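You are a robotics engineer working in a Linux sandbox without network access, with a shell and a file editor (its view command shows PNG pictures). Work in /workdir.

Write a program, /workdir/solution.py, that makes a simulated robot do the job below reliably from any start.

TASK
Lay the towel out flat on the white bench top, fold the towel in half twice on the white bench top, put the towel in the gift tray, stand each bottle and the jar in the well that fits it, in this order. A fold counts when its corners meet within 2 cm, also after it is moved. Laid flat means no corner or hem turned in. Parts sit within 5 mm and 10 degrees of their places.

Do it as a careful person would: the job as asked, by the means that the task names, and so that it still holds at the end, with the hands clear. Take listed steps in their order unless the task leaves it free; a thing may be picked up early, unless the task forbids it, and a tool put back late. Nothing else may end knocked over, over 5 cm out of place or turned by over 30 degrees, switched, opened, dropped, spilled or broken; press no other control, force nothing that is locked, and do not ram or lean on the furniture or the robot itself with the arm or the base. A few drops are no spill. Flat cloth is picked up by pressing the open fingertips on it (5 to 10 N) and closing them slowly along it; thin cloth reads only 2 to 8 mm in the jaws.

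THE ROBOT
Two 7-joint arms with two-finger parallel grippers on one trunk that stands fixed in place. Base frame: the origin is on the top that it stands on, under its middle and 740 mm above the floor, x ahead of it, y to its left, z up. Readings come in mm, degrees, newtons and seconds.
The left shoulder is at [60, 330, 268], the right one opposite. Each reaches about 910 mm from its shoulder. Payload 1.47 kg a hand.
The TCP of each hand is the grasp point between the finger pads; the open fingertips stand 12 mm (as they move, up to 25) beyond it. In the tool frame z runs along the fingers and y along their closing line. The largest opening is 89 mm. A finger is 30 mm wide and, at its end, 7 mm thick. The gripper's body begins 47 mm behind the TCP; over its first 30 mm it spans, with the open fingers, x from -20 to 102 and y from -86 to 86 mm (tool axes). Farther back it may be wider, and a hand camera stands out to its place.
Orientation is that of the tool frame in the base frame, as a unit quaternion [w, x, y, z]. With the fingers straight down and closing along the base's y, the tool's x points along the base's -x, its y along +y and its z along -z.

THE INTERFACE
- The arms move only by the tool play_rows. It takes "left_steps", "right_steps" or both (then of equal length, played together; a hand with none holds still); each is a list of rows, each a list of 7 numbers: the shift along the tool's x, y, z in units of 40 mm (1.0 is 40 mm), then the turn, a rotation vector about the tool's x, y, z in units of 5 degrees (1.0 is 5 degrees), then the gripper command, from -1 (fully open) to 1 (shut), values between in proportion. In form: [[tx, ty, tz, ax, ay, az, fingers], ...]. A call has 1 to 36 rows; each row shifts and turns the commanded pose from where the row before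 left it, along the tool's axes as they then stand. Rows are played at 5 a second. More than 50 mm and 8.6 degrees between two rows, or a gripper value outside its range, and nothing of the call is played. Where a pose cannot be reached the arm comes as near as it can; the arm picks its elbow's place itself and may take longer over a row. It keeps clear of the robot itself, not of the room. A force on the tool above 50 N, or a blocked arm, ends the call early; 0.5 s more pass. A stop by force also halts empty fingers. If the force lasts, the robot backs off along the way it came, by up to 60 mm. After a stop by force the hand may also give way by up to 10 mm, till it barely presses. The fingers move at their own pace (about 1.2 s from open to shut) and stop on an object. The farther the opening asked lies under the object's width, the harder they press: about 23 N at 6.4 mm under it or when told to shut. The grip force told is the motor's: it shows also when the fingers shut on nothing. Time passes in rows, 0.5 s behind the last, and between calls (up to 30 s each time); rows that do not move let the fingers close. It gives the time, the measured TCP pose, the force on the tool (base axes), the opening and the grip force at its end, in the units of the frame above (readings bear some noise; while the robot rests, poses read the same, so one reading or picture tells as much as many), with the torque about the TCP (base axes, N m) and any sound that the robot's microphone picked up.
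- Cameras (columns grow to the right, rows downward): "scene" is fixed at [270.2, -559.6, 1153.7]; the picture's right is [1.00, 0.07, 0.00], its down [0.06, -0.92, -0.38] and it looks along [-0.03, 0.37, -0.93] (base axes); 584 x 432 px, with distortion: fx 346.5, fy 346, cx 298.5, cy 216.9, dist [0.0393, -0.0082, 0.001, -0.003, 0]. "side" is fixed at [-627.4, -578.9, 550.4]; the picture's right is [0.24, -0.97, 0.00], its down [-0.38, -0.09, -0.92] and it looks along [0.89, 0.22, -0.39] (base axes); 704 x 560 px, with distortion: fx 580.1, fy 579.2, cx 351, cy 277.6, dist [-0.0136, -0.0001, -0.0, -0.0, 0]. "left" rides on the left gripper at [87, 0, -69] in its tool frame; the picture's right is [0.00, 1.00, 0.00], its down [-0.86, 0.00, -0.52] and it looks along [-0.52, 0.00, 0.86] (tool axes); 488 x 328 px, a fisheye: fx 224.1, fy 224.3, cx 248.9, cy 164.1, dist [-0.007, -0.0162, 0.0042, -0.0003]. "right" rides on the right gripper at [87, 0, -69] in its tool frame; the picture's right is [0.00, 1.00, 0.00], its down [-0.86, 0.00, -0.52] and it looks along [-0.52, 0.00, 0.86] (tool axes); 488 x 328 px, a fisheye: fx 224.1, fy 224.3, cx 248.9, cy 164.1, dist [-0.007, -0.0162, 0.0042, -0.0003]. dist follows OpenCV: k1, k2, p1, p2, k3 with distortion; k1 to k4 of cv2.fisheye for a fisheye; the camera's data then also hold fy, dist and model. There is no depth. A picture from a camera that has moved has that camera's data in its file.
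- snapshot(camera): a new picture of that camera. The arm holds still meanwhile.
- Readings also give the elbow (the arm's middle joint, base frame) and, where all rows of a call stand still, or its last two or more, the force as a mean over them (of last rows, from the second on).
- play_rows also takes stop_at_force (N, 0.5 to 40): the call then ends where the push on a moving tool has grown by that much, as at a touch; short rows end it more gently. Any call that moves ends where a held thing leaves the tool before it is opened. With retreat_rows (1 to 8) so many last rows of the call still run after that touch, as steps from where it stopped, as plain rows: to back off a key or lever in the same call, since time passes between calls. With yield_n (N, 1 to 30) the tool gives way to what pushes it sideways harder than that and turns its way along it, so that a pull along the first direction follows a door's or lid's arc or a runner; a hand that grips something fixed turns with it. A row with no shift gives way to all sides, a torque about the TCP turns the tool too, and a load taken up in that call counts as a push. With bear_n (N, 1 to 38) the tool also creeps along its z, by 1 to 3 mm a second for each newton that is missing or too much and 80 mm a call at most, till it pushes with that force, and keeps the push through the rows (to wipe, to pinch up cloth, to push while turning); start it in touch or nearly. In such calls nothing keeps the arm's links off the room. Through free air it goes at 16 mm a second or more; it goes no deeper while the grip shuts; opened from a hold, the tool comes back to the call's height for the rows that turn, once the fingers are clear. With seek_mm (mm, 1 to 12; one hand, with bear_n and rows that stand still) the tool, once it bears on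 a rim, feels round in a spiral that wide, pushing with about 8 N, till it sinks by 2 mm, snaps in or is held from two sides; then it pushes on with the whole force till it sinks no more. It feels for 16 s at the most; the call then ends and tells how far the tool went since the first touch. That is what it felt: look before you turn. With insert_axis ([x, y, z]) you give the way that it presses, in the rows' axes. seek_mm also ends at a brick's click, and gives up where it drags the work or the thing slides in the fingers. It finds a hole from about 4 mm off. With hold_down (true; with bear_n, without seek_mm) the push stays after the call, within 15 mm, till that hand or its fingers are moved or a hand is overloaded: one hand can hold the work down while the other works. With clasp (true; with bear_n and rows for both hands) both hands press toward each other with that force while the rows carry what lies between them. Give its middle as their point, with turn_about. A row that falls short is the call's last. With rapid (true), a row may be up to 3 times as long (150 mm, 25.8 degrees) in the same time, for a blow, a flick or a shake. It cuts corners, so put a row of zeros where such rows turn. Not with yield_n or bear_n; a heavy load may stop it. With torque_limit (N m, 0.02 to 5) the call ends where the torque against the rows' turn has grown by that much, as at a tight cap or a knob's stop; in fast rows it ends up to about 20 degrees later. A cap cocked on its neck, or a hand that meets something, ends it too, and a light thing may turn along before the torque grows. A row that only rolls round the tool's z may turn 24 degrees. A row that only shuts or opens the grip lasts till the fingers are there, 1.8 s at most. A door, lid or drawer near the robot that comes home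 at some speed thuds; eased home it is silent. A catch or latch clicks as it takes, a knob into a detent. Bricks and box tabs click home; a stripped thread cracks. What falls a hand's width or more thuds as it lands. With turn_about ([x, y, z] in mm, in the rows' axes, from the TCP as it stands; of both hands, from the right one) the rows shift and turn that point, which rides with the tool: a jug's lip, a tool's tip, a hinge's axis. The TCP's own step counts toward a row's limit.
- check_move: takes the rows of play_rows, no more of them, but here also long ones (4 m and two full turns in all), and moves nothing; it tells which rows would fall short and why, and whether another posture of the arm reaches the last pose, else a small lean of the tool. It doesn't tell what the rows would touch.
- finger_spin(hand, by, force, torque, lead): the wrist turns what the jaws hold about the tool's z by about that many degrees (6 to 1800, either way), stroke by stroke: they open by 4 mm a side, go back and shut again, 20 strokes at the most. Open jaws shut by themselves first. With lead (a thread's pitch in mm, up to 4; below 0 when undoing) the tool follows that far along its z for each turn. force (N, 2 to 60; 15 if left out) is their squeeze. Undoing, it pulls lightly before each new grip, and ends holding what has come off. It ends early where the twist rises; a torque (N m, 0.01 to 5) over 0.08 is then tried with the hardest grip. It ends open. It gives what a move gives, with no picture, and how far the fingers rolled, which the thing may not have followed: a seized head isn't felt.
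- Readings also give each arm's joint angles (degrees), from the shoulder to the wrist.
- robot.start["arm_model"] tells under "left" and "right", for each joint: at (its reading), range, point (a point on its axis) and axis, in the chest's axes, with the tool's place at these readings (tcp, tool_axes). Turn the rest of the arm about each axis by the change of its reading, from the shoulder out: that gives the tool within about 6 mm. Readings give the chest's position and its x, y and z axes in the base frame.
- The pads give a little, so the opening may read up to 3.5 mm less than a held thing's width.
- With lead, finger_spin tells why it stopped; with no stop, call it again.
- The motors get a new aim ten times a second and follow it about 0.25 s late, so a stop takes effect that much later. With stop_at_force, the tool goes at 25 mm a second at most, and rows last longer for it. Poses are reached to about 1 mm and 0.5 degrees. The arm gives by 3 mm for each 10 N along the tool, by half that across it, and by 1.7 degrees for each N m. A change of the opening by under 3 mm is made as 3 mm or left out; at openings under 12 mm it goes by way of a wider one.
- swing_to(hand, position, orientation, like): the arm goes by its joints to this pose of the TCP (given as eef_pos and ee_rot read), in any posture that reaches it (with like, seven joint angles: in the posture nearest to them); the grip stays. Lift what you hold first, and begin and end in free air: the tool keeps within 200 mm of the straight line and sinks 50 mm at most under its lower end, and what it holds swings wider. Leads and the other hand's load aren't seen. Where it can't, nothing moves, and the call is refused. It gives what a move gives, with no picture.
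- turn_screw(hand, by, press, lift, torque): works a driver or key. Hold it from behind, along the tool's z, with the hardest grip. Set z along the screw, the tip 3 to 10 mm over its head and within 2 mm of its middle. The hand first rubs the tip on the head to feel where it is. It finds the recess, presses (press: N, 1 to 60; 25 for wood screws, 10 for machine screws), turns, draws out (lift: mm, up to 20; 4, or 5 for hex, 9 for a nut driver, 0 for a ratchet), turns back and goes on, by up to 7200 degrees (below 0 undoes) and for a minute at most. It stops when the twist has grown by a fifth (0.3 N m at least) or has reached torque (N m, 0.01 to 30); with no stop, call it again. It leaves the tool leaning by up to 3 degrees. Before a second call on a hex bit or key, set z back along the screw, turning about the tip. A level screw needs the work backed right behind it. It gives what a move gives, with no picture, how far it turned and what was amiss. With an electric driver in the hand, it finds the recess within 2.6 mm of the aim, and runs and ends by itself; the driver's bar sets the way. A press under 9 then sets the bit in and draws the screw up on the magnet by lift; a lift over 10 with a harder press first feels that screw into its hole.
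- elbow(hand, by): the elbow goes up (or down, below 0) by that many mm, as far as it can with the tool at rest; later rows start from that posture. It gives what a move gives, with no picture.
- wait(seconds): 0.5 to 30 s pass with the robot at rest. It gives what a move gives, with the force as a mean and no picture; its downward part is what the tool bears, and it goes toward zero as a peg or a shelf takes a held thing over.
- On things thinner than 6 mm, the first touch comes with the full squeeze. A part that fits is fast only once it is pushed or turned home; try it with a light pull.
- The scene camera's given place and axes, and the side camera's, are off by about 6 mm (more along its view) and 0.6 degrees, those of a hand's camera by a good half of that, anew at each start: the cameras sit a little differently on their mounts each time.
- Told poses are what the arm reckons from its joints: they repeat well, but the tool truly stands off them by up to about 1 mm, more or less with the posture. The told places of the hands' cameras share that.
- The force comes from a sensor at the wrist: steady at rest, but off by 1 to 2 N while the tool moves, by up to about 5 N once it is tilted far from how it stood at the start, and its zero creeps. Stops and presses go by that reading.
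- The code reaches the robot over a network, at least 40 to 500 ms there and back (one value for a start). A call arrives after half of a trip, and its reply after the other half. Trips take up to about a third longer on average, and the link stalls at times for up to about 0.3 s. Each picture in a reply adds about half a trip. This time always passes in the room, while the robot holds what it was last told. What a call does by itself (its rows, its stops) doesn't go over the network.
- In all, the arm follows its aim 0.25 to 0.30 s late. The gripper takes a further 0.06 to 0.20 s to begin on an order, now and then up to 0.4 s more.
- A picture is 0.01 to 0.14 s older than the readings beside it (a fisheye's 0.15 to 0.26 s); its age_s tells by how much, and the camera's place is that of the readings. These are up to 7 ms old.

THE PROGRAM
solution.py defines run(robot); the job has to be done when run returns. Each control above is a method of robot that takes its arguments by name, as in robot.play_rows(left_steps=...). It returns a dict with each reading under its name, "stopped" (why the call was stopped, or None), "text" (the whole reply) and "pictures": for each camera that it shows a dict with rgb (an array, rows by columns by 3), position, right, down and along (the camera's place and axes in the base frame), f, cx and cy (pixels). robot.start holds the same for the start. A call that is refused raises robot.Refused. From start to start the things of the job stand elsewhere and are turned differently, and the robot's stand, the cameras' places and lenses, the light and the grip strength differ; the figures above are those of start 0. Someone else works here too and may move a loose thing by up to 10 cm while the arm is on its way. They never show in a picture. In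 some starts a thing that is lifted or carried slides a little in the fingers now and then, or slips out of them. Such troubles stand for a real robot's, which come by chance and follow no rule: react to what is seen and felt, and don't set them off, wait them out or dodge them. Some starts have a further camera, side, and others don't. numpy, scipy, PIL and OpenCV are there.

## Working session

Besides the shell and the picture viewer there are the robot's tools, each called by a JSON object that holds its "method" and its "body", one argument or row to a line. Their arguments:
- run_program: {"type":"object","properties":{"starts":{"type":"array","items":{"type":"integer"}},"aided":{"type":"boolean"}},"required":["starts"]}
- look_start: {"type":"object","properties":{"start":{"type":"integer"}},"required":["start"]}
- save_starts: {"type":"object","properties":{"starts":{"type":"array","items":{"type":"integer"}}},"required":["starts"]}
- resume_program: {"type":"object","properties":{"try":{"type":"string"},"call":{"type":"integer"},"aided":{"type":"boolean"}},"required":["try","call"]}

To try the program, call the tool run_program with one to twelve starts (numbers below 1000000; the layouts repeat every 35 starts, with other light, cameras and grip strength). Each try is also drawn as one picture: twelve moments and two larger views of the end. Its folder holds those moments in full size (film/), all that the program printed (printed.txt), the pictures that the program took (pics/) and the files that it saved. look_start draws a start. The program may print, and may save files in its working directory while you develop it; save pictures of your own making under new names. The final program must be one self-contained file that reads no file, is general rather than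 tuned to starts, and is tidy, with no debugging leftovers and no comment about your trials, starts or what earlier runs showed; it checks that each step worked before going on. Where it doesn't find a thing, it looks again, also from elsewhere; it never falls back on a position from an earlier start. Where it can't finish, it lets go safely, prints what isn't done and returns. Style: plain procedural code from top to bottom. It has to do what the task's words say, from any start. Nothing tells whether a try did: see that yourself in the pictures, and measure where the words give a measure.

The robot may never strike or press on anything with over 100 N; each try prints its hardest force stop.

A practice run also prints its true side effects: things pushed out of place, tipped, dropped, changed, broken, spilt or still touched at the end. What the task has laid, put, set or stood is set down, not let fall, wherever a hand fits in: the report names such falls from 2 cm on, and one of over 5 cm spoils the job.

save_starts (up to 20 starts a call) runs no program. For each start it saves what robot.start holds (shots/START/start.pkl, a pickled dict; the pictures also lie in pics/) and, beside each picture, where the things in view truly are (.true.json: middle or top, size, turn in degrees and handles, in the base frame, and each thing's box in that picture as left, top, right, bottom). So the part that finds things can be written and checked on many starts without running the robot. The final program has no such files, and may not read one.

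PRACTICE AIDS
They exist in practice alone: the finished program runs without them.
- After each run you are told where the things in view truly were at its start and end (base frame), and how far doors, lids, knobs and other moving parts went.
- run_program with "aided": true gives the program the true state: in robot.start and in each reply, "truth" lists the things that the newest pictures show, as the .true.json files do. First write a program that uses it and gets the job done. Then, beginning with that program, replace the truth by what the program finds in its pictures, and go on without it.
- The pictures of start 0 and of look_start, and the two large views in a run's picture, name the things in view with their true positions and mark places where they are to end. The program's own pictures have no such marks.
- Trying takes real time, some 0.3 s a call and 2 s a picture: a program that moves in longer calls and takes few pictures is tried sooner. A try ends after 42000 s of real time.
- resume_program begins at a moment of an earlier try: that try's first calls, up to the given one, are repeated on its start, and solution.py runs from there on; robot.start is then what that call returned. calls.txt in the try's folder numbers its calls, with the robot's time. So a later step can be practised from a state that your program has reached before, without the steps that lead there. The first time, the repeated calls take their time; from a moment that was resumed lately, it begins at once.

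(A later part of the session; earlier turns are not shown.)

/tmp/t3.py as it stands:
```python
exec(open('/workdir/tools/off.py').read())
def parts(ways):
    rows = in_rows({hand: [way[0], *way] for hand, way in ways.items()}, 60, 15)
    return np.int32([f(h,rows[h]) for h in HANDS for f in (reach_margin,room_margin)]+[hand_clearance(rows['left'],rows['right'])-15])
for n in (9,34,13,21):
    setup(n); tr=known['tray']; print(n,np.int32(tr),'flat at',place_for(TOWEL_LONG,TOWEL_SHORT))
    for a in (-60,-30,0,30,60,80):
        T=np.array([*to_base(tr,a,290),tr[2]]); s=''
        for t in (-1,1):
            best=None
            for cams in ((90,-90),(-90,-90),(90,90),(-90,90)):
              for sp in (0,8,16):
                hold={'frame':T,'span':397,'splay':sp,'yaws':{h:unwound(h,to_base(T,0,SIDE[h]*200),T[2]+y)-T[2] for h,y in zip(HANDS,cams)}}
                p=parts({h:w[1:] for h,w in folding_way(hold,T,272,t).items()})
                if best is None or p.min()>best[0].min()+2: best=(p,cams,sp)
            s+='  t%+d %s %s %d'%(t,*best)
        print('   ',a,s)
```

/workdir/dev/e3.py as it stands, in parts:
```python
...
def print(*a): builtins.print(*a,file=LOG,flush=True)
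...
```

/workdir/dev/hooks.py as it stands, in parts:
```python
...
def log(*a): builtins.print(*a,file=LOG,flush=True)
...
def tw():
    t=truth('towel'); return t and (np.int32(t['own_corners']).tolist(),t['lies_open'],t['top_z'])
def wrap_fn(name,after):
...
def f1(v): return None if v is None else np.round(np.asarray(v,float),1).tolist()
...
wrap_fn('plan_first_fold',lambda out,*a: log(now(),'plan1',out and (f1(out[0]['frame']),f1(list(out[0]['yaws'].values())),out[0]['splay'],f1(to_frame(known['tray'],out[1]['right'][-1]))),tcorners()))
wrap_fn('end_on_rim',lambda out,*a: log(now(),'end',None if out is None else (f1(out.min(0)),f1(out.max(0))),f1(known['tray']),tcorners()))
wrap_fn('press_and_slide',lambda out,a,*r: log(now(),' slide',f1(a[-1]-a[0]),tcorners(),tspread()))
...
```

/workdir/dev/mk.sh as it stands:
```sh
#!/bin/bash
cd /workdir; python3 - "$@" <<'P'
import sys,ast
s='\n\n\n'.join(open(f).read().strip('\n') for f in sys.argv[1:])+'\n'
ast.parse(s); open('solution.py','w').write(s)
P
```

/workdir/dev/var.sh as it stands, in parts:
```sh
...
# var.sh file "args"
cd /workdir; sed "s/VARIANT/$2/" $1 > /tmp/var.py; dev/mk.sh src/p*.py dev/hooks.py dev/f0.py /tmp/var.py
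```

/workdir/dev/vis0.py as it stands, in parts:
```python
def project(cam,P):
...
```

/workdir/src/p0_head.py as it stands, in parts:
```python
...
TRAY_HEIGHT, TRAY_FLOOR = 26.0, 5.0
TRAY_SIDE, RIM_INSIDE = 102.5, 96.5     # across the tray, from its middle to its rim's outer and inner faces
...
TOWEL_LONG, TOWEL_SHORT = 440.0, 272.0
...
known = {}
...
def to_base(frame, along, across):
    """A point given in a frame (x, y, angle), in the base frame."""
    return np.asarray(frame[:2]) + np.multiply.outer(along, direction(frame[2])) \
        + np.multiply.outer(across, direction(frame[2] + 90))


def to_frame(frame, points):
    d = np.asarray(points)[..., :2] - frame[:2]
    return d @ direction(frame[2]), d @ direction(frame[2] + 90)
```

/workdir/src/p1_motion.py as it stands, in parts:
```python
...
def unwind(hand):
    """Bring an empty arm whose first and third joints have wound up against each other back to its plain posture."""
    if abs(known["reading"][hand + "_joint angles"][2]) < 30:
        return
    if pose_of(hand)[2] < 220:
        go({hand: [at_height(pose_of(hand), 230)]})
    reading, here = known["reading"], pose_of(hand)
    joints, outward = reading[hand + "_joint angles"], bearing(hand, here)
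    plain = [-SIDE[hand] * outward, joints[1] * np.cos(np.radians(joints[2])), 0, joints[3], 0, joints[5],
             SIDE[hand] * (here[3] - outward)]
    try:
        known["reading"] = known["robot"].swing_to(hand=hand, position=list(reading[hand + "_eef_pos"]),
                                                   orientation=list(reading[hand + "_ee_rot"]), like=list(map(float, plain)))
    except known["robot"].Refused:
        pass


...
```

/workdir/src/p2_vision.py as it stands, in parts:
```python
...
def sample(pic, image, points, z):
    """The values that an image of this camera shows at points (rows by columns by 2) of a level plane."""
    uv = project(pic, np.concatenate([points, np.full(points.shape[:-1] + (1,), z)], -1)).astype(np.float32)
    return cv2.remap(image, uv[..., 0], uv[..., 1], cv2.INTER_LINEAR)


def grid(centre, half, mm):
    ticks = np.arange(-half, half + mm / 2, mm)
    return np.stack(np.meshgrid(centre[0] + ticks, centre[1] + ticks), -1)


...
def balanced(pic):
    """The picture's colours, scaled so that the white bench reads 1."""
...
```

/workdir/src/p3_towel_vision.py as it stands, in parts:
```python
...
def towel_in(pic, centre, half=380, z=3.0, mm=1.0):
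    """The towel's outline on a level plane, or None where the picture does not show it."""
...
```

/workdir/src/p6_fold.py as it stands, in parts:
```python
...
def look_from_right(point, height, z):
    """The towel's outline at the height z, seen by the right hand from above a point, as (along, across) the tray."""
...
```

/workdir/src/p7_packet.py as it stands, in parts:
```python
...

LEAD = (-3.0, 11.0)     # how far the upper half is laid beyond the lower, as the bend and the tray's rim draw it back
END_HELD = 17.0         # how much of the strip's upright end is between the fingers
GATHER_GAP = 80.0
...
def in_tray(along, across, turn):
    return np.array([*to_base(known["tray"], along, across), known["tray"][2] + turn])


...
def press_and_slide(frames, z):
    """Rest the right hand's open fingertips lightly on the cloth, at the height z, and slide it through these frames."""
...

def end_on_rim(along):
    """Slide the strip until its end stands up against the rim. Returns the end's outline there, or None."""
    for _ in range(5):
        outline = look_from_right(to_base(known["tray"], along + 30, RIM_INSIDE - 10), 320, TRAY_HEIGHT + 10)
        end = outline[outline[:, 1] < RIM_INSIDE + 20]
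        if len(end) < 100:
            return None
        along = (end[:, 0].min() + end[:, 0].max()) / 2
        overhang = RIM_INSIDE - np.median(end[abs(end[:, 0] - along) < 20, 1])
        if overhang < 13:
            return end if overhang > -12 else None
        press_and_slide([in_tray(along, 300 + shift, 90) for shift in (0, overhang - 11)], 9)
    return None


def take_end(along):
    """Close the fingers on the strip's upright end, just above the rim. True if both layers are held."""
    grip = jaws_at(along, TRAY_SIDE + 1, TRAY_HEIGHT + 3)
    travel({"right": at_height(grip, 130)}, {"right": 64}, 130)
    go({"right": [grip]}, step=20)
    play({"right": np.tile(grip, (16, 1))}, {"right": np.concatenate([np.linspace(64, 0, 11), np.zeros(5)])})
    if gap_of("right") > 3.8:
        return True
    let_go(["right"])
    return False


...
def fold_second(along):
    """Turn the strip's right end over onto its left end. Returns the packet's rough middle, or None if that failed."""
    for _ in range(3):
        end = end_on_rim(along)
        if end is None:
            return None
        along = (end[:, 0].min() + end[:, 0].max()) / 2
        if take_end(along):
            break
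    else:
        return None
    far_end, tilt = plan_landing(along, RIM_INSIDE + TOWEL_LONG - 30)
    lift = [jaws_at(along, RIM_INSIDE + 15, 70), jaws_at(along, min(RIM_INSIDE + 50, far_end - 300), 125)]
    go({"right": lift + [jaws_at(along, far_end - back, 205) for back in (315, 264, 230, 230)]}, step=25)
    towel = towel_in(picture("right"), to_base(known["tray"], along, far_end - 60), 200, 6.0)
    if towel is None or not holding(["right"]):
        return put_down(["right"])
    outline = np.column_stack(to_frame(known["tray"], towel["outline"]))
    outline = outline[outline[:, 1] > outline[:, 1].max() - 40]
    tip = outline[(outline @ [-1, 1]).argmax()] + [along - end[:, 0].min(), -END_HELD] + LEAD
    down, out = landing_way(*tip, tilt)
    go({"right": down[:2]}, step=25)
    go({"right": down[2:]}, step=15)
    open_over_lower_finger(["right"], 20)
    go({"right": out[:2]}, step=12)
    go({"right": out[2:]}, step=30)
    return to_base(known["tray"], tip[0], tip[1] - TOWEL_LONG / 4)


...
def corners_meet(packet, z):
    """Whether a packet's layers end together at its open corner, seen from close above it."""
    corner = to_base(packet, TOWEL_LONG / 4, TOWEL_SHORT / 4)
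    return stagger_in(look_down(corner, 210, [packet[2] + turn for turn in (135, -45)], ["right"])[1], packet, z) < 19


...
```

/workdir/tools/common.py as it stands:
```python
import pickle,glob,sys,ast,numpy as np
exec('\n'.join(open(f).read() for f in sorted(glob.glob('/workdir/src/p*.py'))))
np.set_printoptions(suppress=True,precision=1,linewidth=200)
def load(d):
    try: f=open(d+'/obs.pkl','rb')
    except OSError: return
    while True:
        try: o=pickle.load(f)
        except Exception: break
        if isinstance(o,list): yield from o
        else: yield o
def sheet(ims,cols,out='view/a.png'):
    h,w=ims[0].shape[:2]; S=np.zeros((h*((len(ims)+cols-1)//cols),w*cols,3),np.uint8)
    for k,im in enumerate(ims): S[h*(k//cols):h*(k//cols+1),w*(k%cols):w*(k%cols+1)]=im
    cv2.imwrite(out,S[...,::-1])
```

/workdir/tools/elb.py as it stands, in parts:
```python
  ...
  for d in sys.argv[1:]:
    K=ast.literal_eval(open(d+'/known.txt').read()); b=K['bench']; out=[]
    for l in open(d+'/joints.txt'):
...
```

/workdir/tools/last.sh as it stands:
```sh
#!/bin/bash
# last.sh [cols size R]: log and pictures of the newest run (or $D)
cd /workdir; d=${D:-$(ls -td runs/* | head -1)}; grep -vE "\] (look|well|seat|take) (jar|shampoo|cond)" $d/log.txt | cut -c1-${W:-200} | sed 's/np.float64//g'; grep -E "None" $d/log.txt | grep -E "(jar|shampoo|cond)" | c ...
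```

View /workdir/view/a.png

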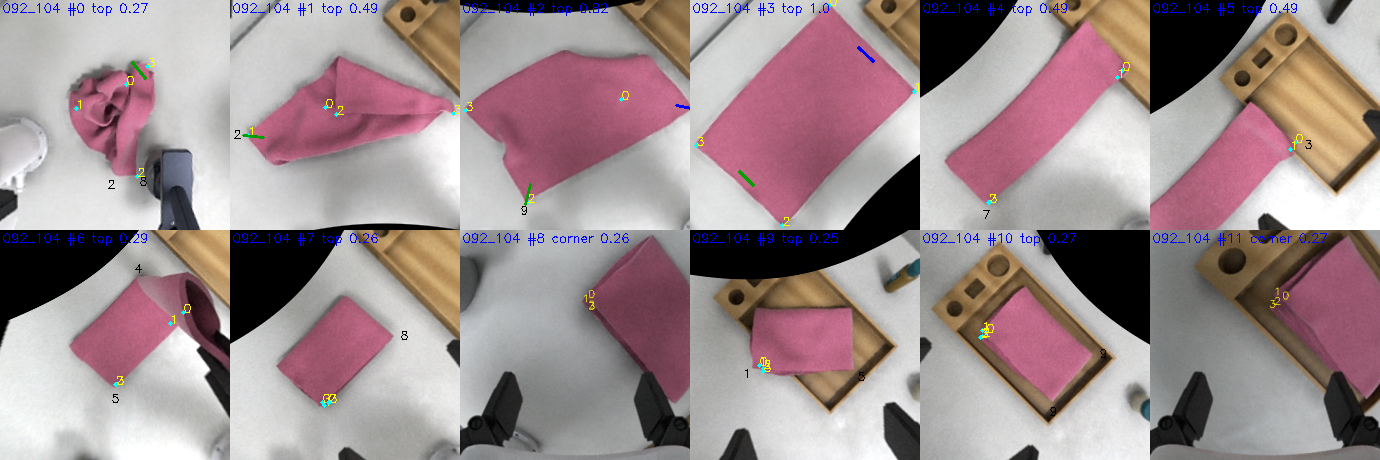

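```bash
cd /workdir; for r in 088_start48 077_start0; do grep -E "strip|end |take_end|aim|FOLD2|stagger|CARRY|slide|gather" runs/$r/log.txt | sed 's/np.float64//g' | cut -c1-170; grep -h "^LEAD" runs/$r/*.py; ls runs/$r; done
```

```text
[c2 259s] end [-97.7, 94.1] [359.9, -149.0, -0.1] [[-93, 511, 3], [-101, 512, 7], [-102, 111, 44], [-96, 92, 37]]
[c5 278s] take_end True r [326, -44, 54, 0] gap 6.5/9N F[0, 1, 0] [[-93, 511, 3], [-101, 512, 7], [-102, 116, 44], [-96, 93, 40]]
[c12 291s] FOLD2 [[-97, 351, 3], [-105, 352, 7], [-114, 363, 5], [-111, 355, 27]] 21
[c16 296s] #2 stagger 0.0 ([[0, 0, 3], [12, 17, 5], [1, 8, 7], [4, 14, 27]], 21)
[c21 309s] gather True r [346, 44, 38, -45] gap 16.0/20N F[0, 0, 7] [[-84, 351, 3], [-91, 353, 7], [-97, 366, 6], [-98, 355, 26]] 20
[c24 322s] CARRY True [[-45, 135, 17], [-48, 133, 25], [-49, 144, 24], [-58, 139, 51]] 14
[c33 335s]  slide [26.6, -30.3, -56.5] [[60, 60, 8], [58, 59, 13], [68, 67, 13], [58, 66, 33]] 13
[c42 348s]  slide [3.8, 1.7, -1.2] [[67, 60, 8], [64, 59, 13], [75, 66, 13], [65, 66, 33]] 13
[c47 355s] #6 stagger 0.0 ([[0, 0, 8], [-3, -1, 13], [8, 6, 13], [-2, 6, 33]], 13)
LEAD = (-6.0, 14.0)     # how far the upper half is laid beyond the lower, as the bend and the tray's rim draw it back
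calls.txt
film
film.png
joints.txt
known.txt
log.txt
obs.pkl
pics
printed.txt
solution.py
[c2 232s] end [-104.7, 82.0] [359.4, -400.6, -0.2] [[-96, 75, 28], [-104, 80, 31], [-101, 506, 13], [-99, 503, 6]]
[c7 243s] take_end True r [325, -312, 56, 0] gap 4.8/23N F[-1, 1, 0] [[-96, 94, 45], [-100, 97, 50], [-101, 506, 13], [-99, 503, 6]]
[c14 258s] FOLD2 [[-102, 504, 21], [-109, 506, 17], [-102, 504, 9], [-101, 501, 3]] 9
[c18 264s] #2 stagger 0.0 ([[0, 0, 3], [3, 1, 9], [5, 8, 17], [3, 1, 21]], 9)
[c22 277s] gather True r [350, -64, 37, -45] gap 16.0/19N F[0, 0, 7] [[-94, 500, 21], [-99, 505, 17], [-93, 503, 9], [-92, 500, 3]] 9
[c25 292s] CARRY True [[-48, 143, 33], [-52, 148, 27], [-48, 148, 14], [-47, 147, 3]] 6
[c31 303s]  slide [12.5, -35.2, -64.7] [[68, 63, 27], [70, 68, 22], [71, 68, 15], [72, 70, 10]] 8
[c35 308s] #5 stagger 0.0 ([[0, 0, 10], [-1, -2, 15], [-2, -2, 22], [-4, -7, 27]], 8)
LEAD = (-6.0, 14.0)     # how far the upper half is laid beyond the lower, as the bend and the tray's rim draw it back
calls.txt
film.png
joints.txt
known.txt
log.txt
obs.pkl
printed.txt
solution.py
```

```bash
cd /workdir; cat > tools/endview.py <<'E'
exec(open('/workdir/tools/common.py').read())
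ims=[]
for a in sys.argv[1:]:
    d,k=a.split(':'); d=glob.glob('runs/'+d+'*')[0]; o=list(load(d))[int(k)]; K=ast.literal_eval(open(d+'/known.txt').read()); tray=np.array(K['tray']); pic=o['cam']
    c=np.array(o['truth']['own_corners']); uv=project(pic,c); cen=project(pic,np.array([*o['centre'][:2],30]))
    S=4; R=85; M=np.float32([[S,0,-S*(cen[0]-R)],[0,S,-S*(cen[1]-R+15)]]); im=cv2.warpAffine(pic['rgb'],M,(2*R*S,2*R*S),flags=cv2.INTER_CUBIC)
    for j,p in enumerate(uv): q=M@[*p,1]; cv2.circle(im,(int(q[0]),int(q[1])),3,(0,255,255),-1); cv2.putText(im,str(j),(int(q[0])+5,int(q[1])+14),0,0.5,(255,255,0))
    ims.append(im); print(a,to_frame(tray,pic['position']),pic['position'][2],np.column_stack([*to_frame(tray,c),c[:,2]]).round().tolist())
sheet(ims,min(len(ims),3))
E
python3 tools/endview.py 088:0 092:5
```

```text
088:0 (np.float64(-1.8011307922515283), np.float64(82.65711995133397)) 316.67989926228694 [[-93.0, 511.0, 3.0], [-101.0, 512.0, 7.0], [-102.0, 111.0, 44.0], [-96.0, 92.0, 37.0]]
092:5 (np.float64(50.08072622798335), np.float64(85.04187039651805)) 317.2584360466804 [[-39.0, 82.0, 37.0], [-42.0, 102.0, 52.0], [-36.0, 507.0, 9.0], [-37.0, 506.0, 3.0]]
```

View /workdir/view/a.png

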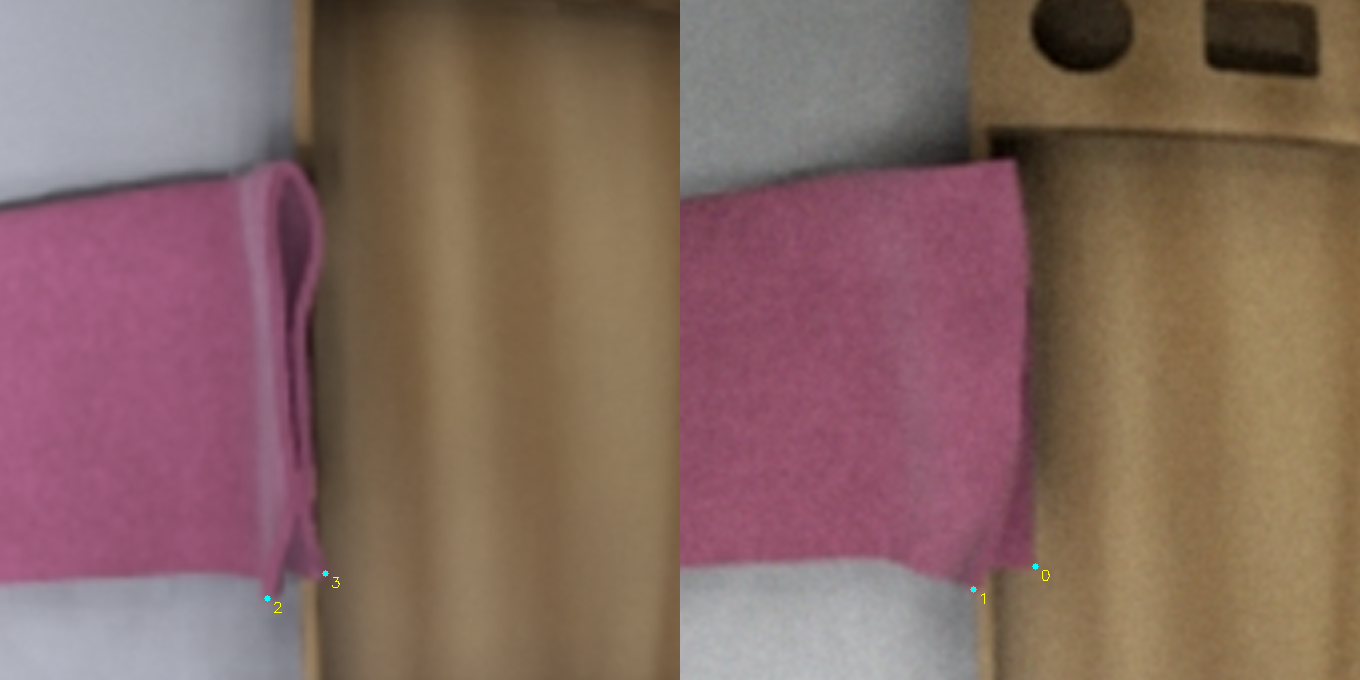

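```bash
cd /workdir; cat > tools/sub.py <<'E'
def sub(f,a,b):
    import glob
    f=glob.glob('/workdir/src/'+f+'*')[0] if '/' not in f else f
    s=open(f).read(); assert s.count(a)>=1,(f,a); open(f,'w').write(s.replace(a,b))
def between(f,a,b,new):
    import glob
    f=glob.glob('/workdir/src/'+f+'*')[0] if '/' not in f else f
    s=open(f).read(); i=s.index(a); j=s.index(b,i) if b else len(s); open(f,'w').write(s[:i]+new+s[j:])
E
python3 - <<'E'
exec(open('tools/sub.py').read())
sub('p7','LEAD = (-3.0, 11.0) ','LEAD = (-4.0, 8.0)  ')
sub('p7',"END_HELD = 17.0         # how much of the strip's upright end is between the fingers","END_HELD = (67.0, -17.0)    # where the fingertips hold the strip's end, from its open corner")
between('p7','def end_on_rim','def take_end','''def end_on_rim(along):
    """Slide the strip until its end stands up against the rim. Returns how far along the tray its middle is, or None."""
    for _ in range(5):
        outline = look_from_right(to_base(known["tray"], along + 30, RIM_INSIDE - 10), 320, TRAY_HEIGHT + 10)
        sides = outline[abs(outline[:, 1] - RIM_INSIDE - 40) < 10, 0]
        if not len(sides) or np.ptp(sides) < 100:
            return None
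        along = (sides.min() + sides.max()) / 2 + 1.5
        overhang = RIM_INSIDE - np.median(outline[(abs(outline[:, 0] - along) < 20) & (outline[:, 1] < 200), 1])
        if overhang < 13:
            return along if overhang > -12 else None
        press_and_slide([in_tray(along, 300 + shift, 90) for shift in (0, overhang - 11)], 9)
    return None


''')
sub('p7','''        end = end_on_rim(along)
        if end is None:
            return None
        along = (end[:, 0].min() + end[:, 0].max()) / 2
''','''        along = end_on_rim(along)
        if along is None:
            return None
''')
sub('p7',' + [along - end[:, 0].min(), -END_HELD] + LEAD',' + END_HELD + LEAD')
sub('p7','packet, z) < 19','packet, z) < 20')
sub('dev/hooks.py',"None if out is None else (f1(out.min(0)),f1(out.max(0)))","f1(out)")
E
echo "TRIES=3" > /tmp/t3.py; dev/mk.sh src/p*.py dev/hooks.py /tmp/t3.py
```

```text
(no output)
```

{"method": "run_program", "body": {
  "starts": [61],
  "aided": true
}}

```text
start 61: the program ran to its end; ended at 583 s after 223 calls; force stops 0; side effects: none; picture: runs/093_start61/film.png
truly, at the start (base frame, mm): towel middle [188.0, 87.0, 20.0], its own corners [[190.0, 25.0, 3.0], [286.0, 105.0, 3.0], [106.0, 186.0, 3.0], [159.0, -34.0, 14.0]], 31% lying open; white bench top top [220.0, -150.0, 0.0], turned -90.0 degrees; tray top [228.0, -500.0, 5.0], turned -90.0 degrees; round conditioner bottle middle [358.0, -655.0, 44.0], turned -118.0 degrees; small shampoo bottle middle [235.0, -716.0, 51.0], turned -132.0 degrees; small mask jar middle [66.0, -685.0, 23.0], turned -108.0 degrees
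truly, at the end (base frame, mm): towel middle [290.0, -88.0, 12.0], its own corners [[229.0, 11.0, 24.0], [226.0, 24.0, 20.0], [231.0, 13.0, 9.0], [236.0, 11.0, 3.0]], 27% lying open; white bench top top [220.0, -150.0, 0.0], turned -90.0 degrees; tray top [228.0, -500.0, 5.0], turned -90.0 degrees; round conditioner bottle middle [358.0, -655.0, 44.0], turned -118.0 degrees; small shampoo bottle middle [235.0, -716.0, 51.0], turned -132.0 degrees; small mask jar middle [66.0, -685.0, 23.0], turned -108.0 degrees; gift tray middle [260.0, -500.0, 13.0], turned -90.0 degrees
Not done: folding the towel into the tray; standing the bottles and the jar in their wells (it did not come out right).
```

```bash
cd /workdir; tools/last.sh
```

```text
[c3 6s] tray [262.6, -504.0, -0.0] ([260.0, -500.0, 13.0], -90.0, 0)
[c18 31s] mount [-0.95, 1.61, -1.91, -0.76, 0.33, 0.32] [[400.7, -433.6], [400.2, -563.7], [400.6, -493.7]]
[c20 32s] tray [259.6, -498.3, -0.1] ([260.0, -500.0, 13.0], -90.0, 0)
[c24 40s] #0 look area 0.31 True ([[190, 25, 3], [286, 105, 3], [106, 186, 3], [159, -34, 14]], 0.31, 59.0)
[c29 54s]  pinch True l [158, -24, 55, 8] gap 3.2/19N F[0, 0, 0]
[c32 68s]  let_go l [420, -271, 33, 0] gap 3.2/18N F[-1, 0, 0]
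[c37 76s] #1 look area 0.64 True ([[379, 55, 3], [522, 208, 3], [270, -136, 3], [420, -290, 11]], 0.64, 31.0)
[c42 94s]  pinch True l [283, -126, 49, -64] gap 2.4/28N F[0, -1, 0] r [418, -273, 51, -1] gap 2.8/28N F[0, 0, 0]
[c46 102s]  span 258 l [321, 135, 490, -135] gap 2.4/28N F[0, -3, -1] r [319, -135, 489, -44] gap 2.8/28N F[0, 2, 0]
[c48 112s]  let_go l [151, 126, 34, -135] gap 2.4/28N F[1, 0, 3] r [152, -129, 33, -44] gap 2.8/28N F[1, 0, 1]
[c53 123s] #2 look area 0.93 True ([[517, -146, 3], [522, 131, 3], [141, 125, 8], [144, -141, 13]], 0.91, 18.0)
   STOP [c55 128s] stopped in row 2 (right hand): the arm was blocked (arm near the robot's body); the commanded pose is now the measured one
[c55 130s] le "solution.py", line 1107, in spread_once
    return spread_with_two_hands(*plan)
  File "solution.py", line 1014, in spread_with_two_hands
    if not pinch(grips):
           ~~~~~^^^^^^^
  File "solution.py", line 1887, in g
    out=f(*a,**k); after(out,*a,**k); return out
  File "solution.py", line 830, in pinch
    go({hand: [at_height(p, 60)] for hand, p in grips.items()})
    ~~^^^^^^^^^^^^^^^^^^^^^^^^^^^^^^^^^^^^^^^^^^^^^^^^^^^^^^^^^
  File "solution.py", line 277, in go
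    raise Trouble("an arm was stopped: " + stopped)
<run_path>.Trouble: an arm was stopped: stopped in row 2 (right hand): the arm was blocked (arm near the robot's body); the commanded pose is now the measured one

[c58 136s] clear_hands
[c62 142s] #3 look area 0.93 True ([[517, -146, 3], [522, 131, 3], [141, 125, 8], [144, -141, 13]], 0.91, 18.0)
[c67 162s]  pinch True l [538, -140, 50, -136] gap 5.6/4N F[-2, -1, 0] r [152, -134, 50, -50] gap 2.8/28N F[2, 0, 0]
[c73 172s]  span 380 l [317, 197, 490, -45] gap 3.2/27N F[0, -3, -1] r [322, -195, 490, 42] gap 2.8/28N F[0, 3, 0]
[c75 181s]  let_go l [527, 187, 35, -45] gap 3.2/28N F[-3, -1, 7] r [525, -190, 33, 41] gap 2.8/28N F[0, 0, 0]
[c79 189s] #4 look area 0.98 True ([[542, 188, 3], [275, 226, 3], [268, -207, 8], [540, -202, 13]], 0.98, 26.0)
[c84 209s]  pinch True l [285, 216, 49, -139] gap 4.0/28N F[0, -4, 0] r [276, -196, 50, 138] gap 5.6/5N F[0, 4, 0]
[c88 215s]  span 401 l [320, 204, 491, -138] gap 4.0/28N F[0, -4, -1] r [320, -205, 490, 139] gap 2.8/28N F[0, 4, 0]
[c90 224s]  let_go l [236, 201, 32, -138] gap 4.0/28N F[0, -1, 0] r [236, -200, 36, 138] gap 3.2/28N F[3, 2, 7]
[c95 237s] #5 look area 1.00 True ([[488, 222, 4], [216, 216, 3], [217, -210, 9], [486, -214, 6]], 1.0, 10.0)
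[c95 237s] plan1 ([353.0, 7.5, 0.4], [90.0, -90.0], 0, [113.0, 97.5]) [[227, 721, 4], [-45, 714, 3], [-43, 288, 9], [226, 285, 6]]
[c97 243s] plan1 ([353.0, 7.5, 0.4], [90.0, -90.0], 0, [113.0, 97.5]) [[227, 721, 4], [-45, 714, 3], [-43, 288, 9], [226, 285, 6]]
[c102 261s]  pinch True l [351, 203, 51, 91] gap 6.0/4N F[0, -1, 0] r [354, -189, 50, -90] gap 6.0/5N F[0, 0, 0]
[c108 276s] strip True len 440 w 138..142 [[-24, 507, 3], [-30, 502, 6], [-29, 110, 49], [-23, 91, 42]]
[c110 278s] end 39.5 [259.6, -498.3, -0.1] [[-24, 507, 3], [-30, 502, 6], [-29, 110, 49], [-23, 91, 42]]
[c113 297s] take_end True r [299, -395, 53, 0] gap 7.2/5N F[0, 1, 0] [[-24, 507, 3], [-30, 502, 6], [-28, 116, 50], [-23, 96, 46]]
[c113 297s] landing [506.5, 40.0]
[c115 301s] aim [30.9, 482.9, 40.0] [[-27, 493, 3], [-32, 487, 6], [-20, 304, 221], [-24, 279, 220]]
[c120 311s] FOLD2 [[-27, 498, 3], [-33, 494, 5], [-35, 501, 10], [-32, 497, 27]] 9
[c122 313s] packet True [30.8, 397.8] [141.0, 221.0] fill 0.96 90.0 true [30.9, 398.3] 9
[c124 316s] #10 stagger 31.5 ([[0, 0, 3], [-4, 6, 5], [3, 8, 10], [-1, 5, 27]], 9)
[c124 316s] PACK False 9
[c127 318s] #11 look area 0.26 True ([[233, 0, 3], [227, -4, 5], [225, 3, 10], [228, -1, 27]], 0.27, 30.0)
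   STOP [c132 336s] stopped in row 1 (right hand): the held thing left the tool; the commanded pose is now the measured one
[c133 338s]  pinch False l [235, -10, 62, 48] gap 6.0/5N F[0, 0, 0] r [236, -201, 62, 138] gap 0.0/19N F[0, 0, 0]
[c135 342s]  let_go l [234, -11, 41, 48] gap 6.0/4N F[-1, 0, 3] r [236, -200, 39, 138] gap 0.0/20N F[0, 0, 1]
[c142 356s] #12 look area 0.27 True ([[236, 2, 3], [231, -2, 7], [221, 12, 16], [220, 1, 30]], 0.27, 34.0)
[c147 376s]  pinch True l [227, 0, 56, -136] gap 6.4/4N F[0, -4, 0] r [236, -187, 60, -43] gap 3.2/28N F[0, 4, 0]
[c151 382s]  span 177 l [322, 92, 489, -138] gap 6.4/4N F[-1, -2, -1] r [318, -93, 489, -45] gap 3.2/28N F[0, 2, 0]
[c153 391s]  let_go l [566, -8, 34, -154] gap 6.4/4N F[-2, 0, 4] r [521, -179, 38, -60] gap 3.2/27N F[-2, 1, 7]
[c157 400s] #13 look area 0.58 True ([[373, -31, 14], [227, -99, 3], [575, 14, 23], [635, -25, 1]], 0.58, 39.0)
[c162 419s]  pinch True l [502, 58, 51, -168] gap 6.4/3N F[0, -1, 0] r [227, -96, 49, 65] gap 7.2/6N F[0, 0, 0]
[c166 427s]  span 385 l [320, 197, 490, -135] gap 4.0/28N F[0, -2, 0] r [321, -197, 490, 135] gap 7.2/6N F[0, 2, 0]
[c168 436s]  let_go l [235, 191, 36, -135] gap 4.0/28N F[1, -1, 4] r [235, -194, 33, 135] gap 7.2/6N F[1, 1, 1]
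[c173 447s] #14 look area 0.86 True ([[481, -185, 6], [239, -203, 3], [219, 191, 12], [376, 237, 3]], 0.87, 30.0)
[c178 467s]  pinch True l [370, 221, 49, -27] gap 6.4/4N F[0, -3, 0] r [468, -177, 49, 55] gap 2.4/28N F[0, 3, 0]
[c182 473s]  span 397 l [320, 206, 490, -41] gap 6.4/4N F[-1, -2, -1] r [320, -202, 490, 40] gap 2.4/28N F[0, 2, 0]
[c184 482s]  let_go l [526, 200, 34, -41] gap 6.0/3N F[-1, 0, 0] r [525, -198, 33, 41] gap 2.4/28N F[0, 0, 0]
[c189 491s] #15 look area 0.99 True ([[535, -204, 15], [265, -209, 3], [275, 227, 4], [544, 218, 3]], 1.0, 15.0)
[c189 491s] plan1 ([403.4, 8.5, -1.3], [90.0, -90.0], 0, [113.0, 97.5]) [[275, 295, 15], [5, 289, 3], [14, 725, 4], [283, 717, 3]]
[c191 497s] plan1 ([403.4, 8.5, -1.3], [90.0, -90.0], 0, [113.0, 97.5]) [[275, 295, 15], [5, 289, 3], [14, 725, 4], [283, 717, 3]]
[c196 519s]  pinch True l [408, 203, 51, 89] gap 6.0/4N F[0, 0, 0] r [399, -186, 49, -92] gap 6.4/3N F[0, 0, 0]
[c202 533s] strip True len 450 w 133..140 [[-25, 85, 36], [-30, 88, 40], [-27, 507, 13], [-22, 505, 6]]
[c205 538s] end 39.7 [259.6, -498.3, -0.1] [[-25, 85, 36], [-30, 88, 40], [-27, 507, 13], [-22, 505, 6]]
[c208 556s] take_end True r [300, -395, 54, 0] gap 7.6/4N F[0, 1, 0] [[-24, 93, 41], [-27, 95, 48], [-27, 507, 13], [-22, 505, 6]]
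[c208 556s] landing [506.5, 40.0]
[c210 560s] aim [32.5, 501.3, 40.0] [[-22, 259, 216], [-26, 262, 218], [-27, 504, 13], [-23, 502, 6]]
[c215 570s] FOLD2 [[-31, 509, 24], [-34, 522, 20], [-29, 511, 9], [-24, 509, 3]] 16
[c218 574s] packet True [28.8, 410.7] [140.5, 225.6] fill 0.95 87.6 true [29.9, 410.3] 16
[c220 576s] #20 stagger 31.8 ([[0, 0, 3], [2, 5, 9], [13, 11, 20], [0, 7, 24]], 16)
[c220 576s] PACK False 16
[c223 583s] clear_hands
min wall 342 364
```

View /workdir/view/a.png

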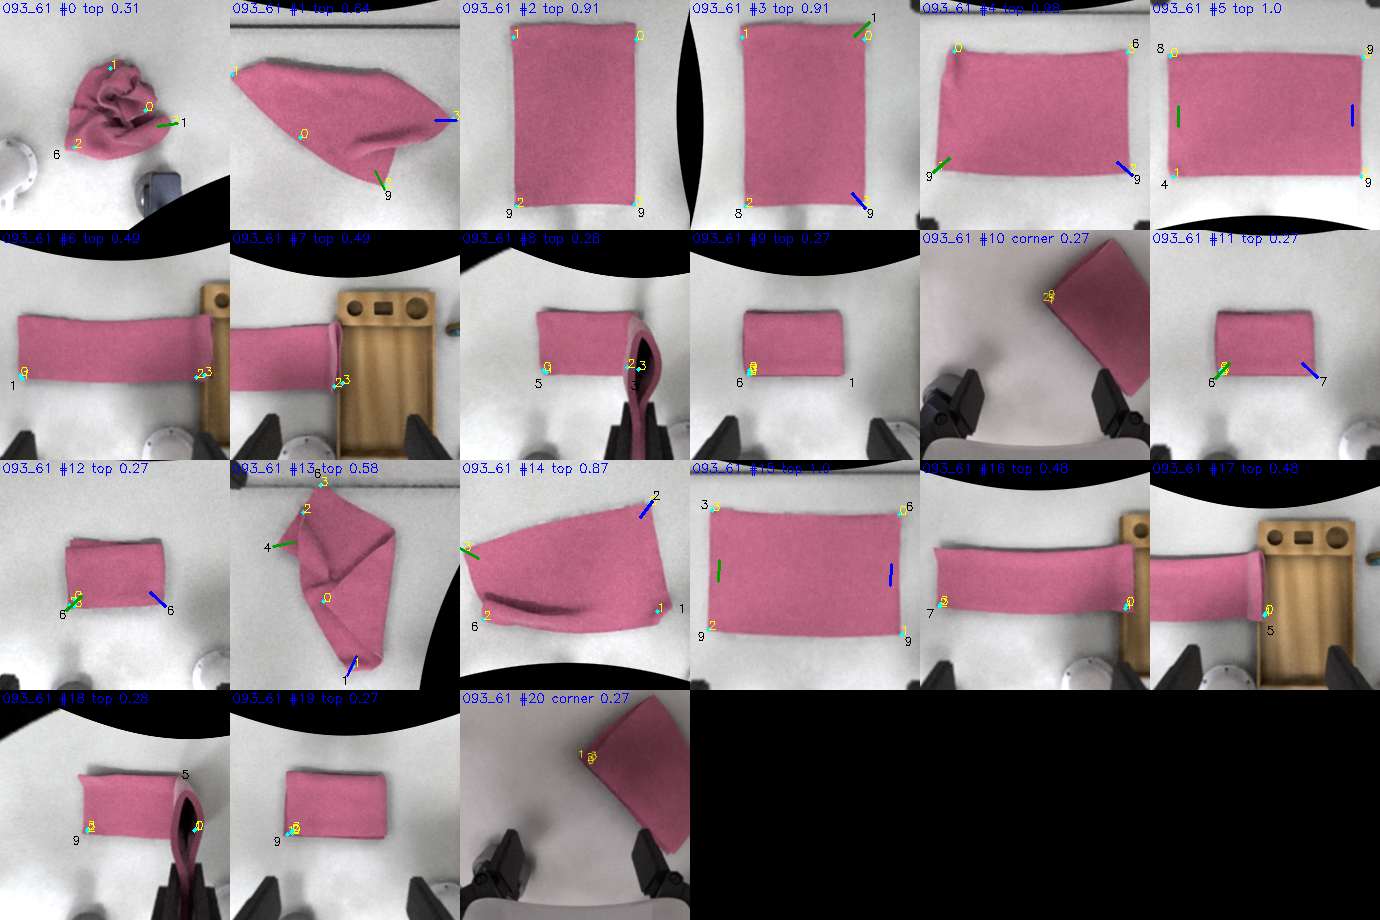

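```bash
cd /workdir; sed -n '/^5[0-8] /p' runs/093_start61/joints.txt | cut -c1-220; cat tools/stag.py; python3 - <<'E'
exec(open('/workdir/tools/common.py').read())
ims=[]
for d in ('077_start0','088_start48','092_start104','093_start61'):
  for o in load('runs/'+d):
    if o['tag']!='corner': continue
    pic,packet,z=o['cam'],o['packet'],o['z']
    towel=towel_in(pic, to_base(packet, TOWEL_LONG / 4, TOWEL_SHORT / 4), 110, z)
    outline, light = np.column_stack(to_frame(packet, towel["outline"])), np.log(balanced(pic).sum(-1) + 0.1)
    corner, depths = outline[outline.sum(1).argmax()], np.arange(0, 45, 0.5)
    g=grid(corner-30,45,0.25); im=sample(pic,pic['rgb'],to_base(packet,g[...,0],g[...,1]),z); im=np.clip(im*(200/np.percentile(im[...,0][:200,:200],90)),0,255).astype(np.uint8)
    pl=np.full((200,im.shape[1],3),255,np.uint8)
    for k, inward in enumerate(-np.eye(2)):
        hem = outline[(abs(corner[1 - k] - outline[:, 1 - k] - 35) < 17) & (abs(corner[k] - outline[:, k]) < 25)]
        lines = hem[:, None] + depths[:, None] * inward
        profile = sample(pic, light, to_base(packet, lines[..., 0], lines[..., 1]), z).mean(0)
        step = (gaussian_filter1d(profile, 2, order=1) - gaussian_filter1d(median_filter(np.gradient(profile), 25), 2))
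        cv2.polylines(pl,[np.int32(np.column_stack([depths*8,100-step*4000]))],False,[(255,0,0),(0,0,255)][k])
    for y in (84,116): cv2.line(pl,(0,y),(400,y),(180,180,180))
    ims.append(np.vstack([im,pl]))
sheet(ims,4)
E
```

```text
50 play_ 116s real 323 ('l', [150, 126, 149], [61, -50, 4, 169, 4, 60, -71]) ('r', [151, -128, 149], [42, -54, 24, 168, 21, 64, 91]) wall [675, 482]
51 play_ 120s real 325 ('l', [361, 65, 400], [45, -21, -8, 112, 8, 79, -54]) ('r', [263, -534, 381], [23, -53, -36, 120, -29, 104, -8]) wall [616, 494]
53 swing 123s real 328 ('l', [360, 65, 400], [45, -21, -8, 113, 8, 79, -54]) ('r', [263, -534, 381], [-56, -35, 7, 123, 4, 92, -50]) wall [616, 644]
54 play_ 128s real 331 ('l', [539, -135, 128], [47, 46, -4, 66, 3, 68, -93]) ('r', [154, -129, 131], [-4, -97, 60, 164, 62, 104, 58]) wall [408, 677]
55 play_ 130s real 333 ('l', [539, -135, 127], [47, 46, -5, 66, 3, 68, -93]) ('r', [155, -129, 131], [0, -90, 59, 165, 60, 97, 61]) wall [408, 654]
56 play_ 130s real 333 ('l', [539, -135, 170], [46, 44, -4, 61, 3, 74, -93]) ('r', [155, -129, 131], [0, -90, 59, 165, 60, 97, 61]) wall [410, 655]
57 play_ 132s real 334 ('l', [540, -135, 171], [46, 44, -4, 61, 3, 74, -93]) ('r', [155, -130, 169], [-3, -88, 51, 161, 52, 99, 61]) wall [410, 664]
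58 play_ 136s real 337 ('l', [264, 535, 379], [6, -44, -30, 122, -21, 97, -19]) ('r', [264, -534, 380], [-36, -35, -5, 123, -3, 91, -41]) wall [750, 681]
exec(open('tools/common.py').read())
for d in sys.argv[1:]:
    for k,o in enumerate(load(d)):
        if o['tag']!='corner': continue
        pic,pk,z=o['cam'],o['packet'],o['z']; tr=''
        if o['truth']:
            c=np.array(o['truth']['own_corners'],float); c=c[np.argsort(c[:,2])]; r=c-pic['position']; q=pic['position']+r*((z-pic['position'][2])/r[:,2:]); P=np.column_stack(to_frame(pk,q))
            tr=(P.max(0)-P[3],np.linalg.norm(P.max(0)-P[3]).round(1),'spread',np.linalg.norm(c[:,None,:2]-c[:,:2],axis=-1).max().round())
        print(d,k,'%.1f'%stagger_in(pic,pk,z),tr)
```

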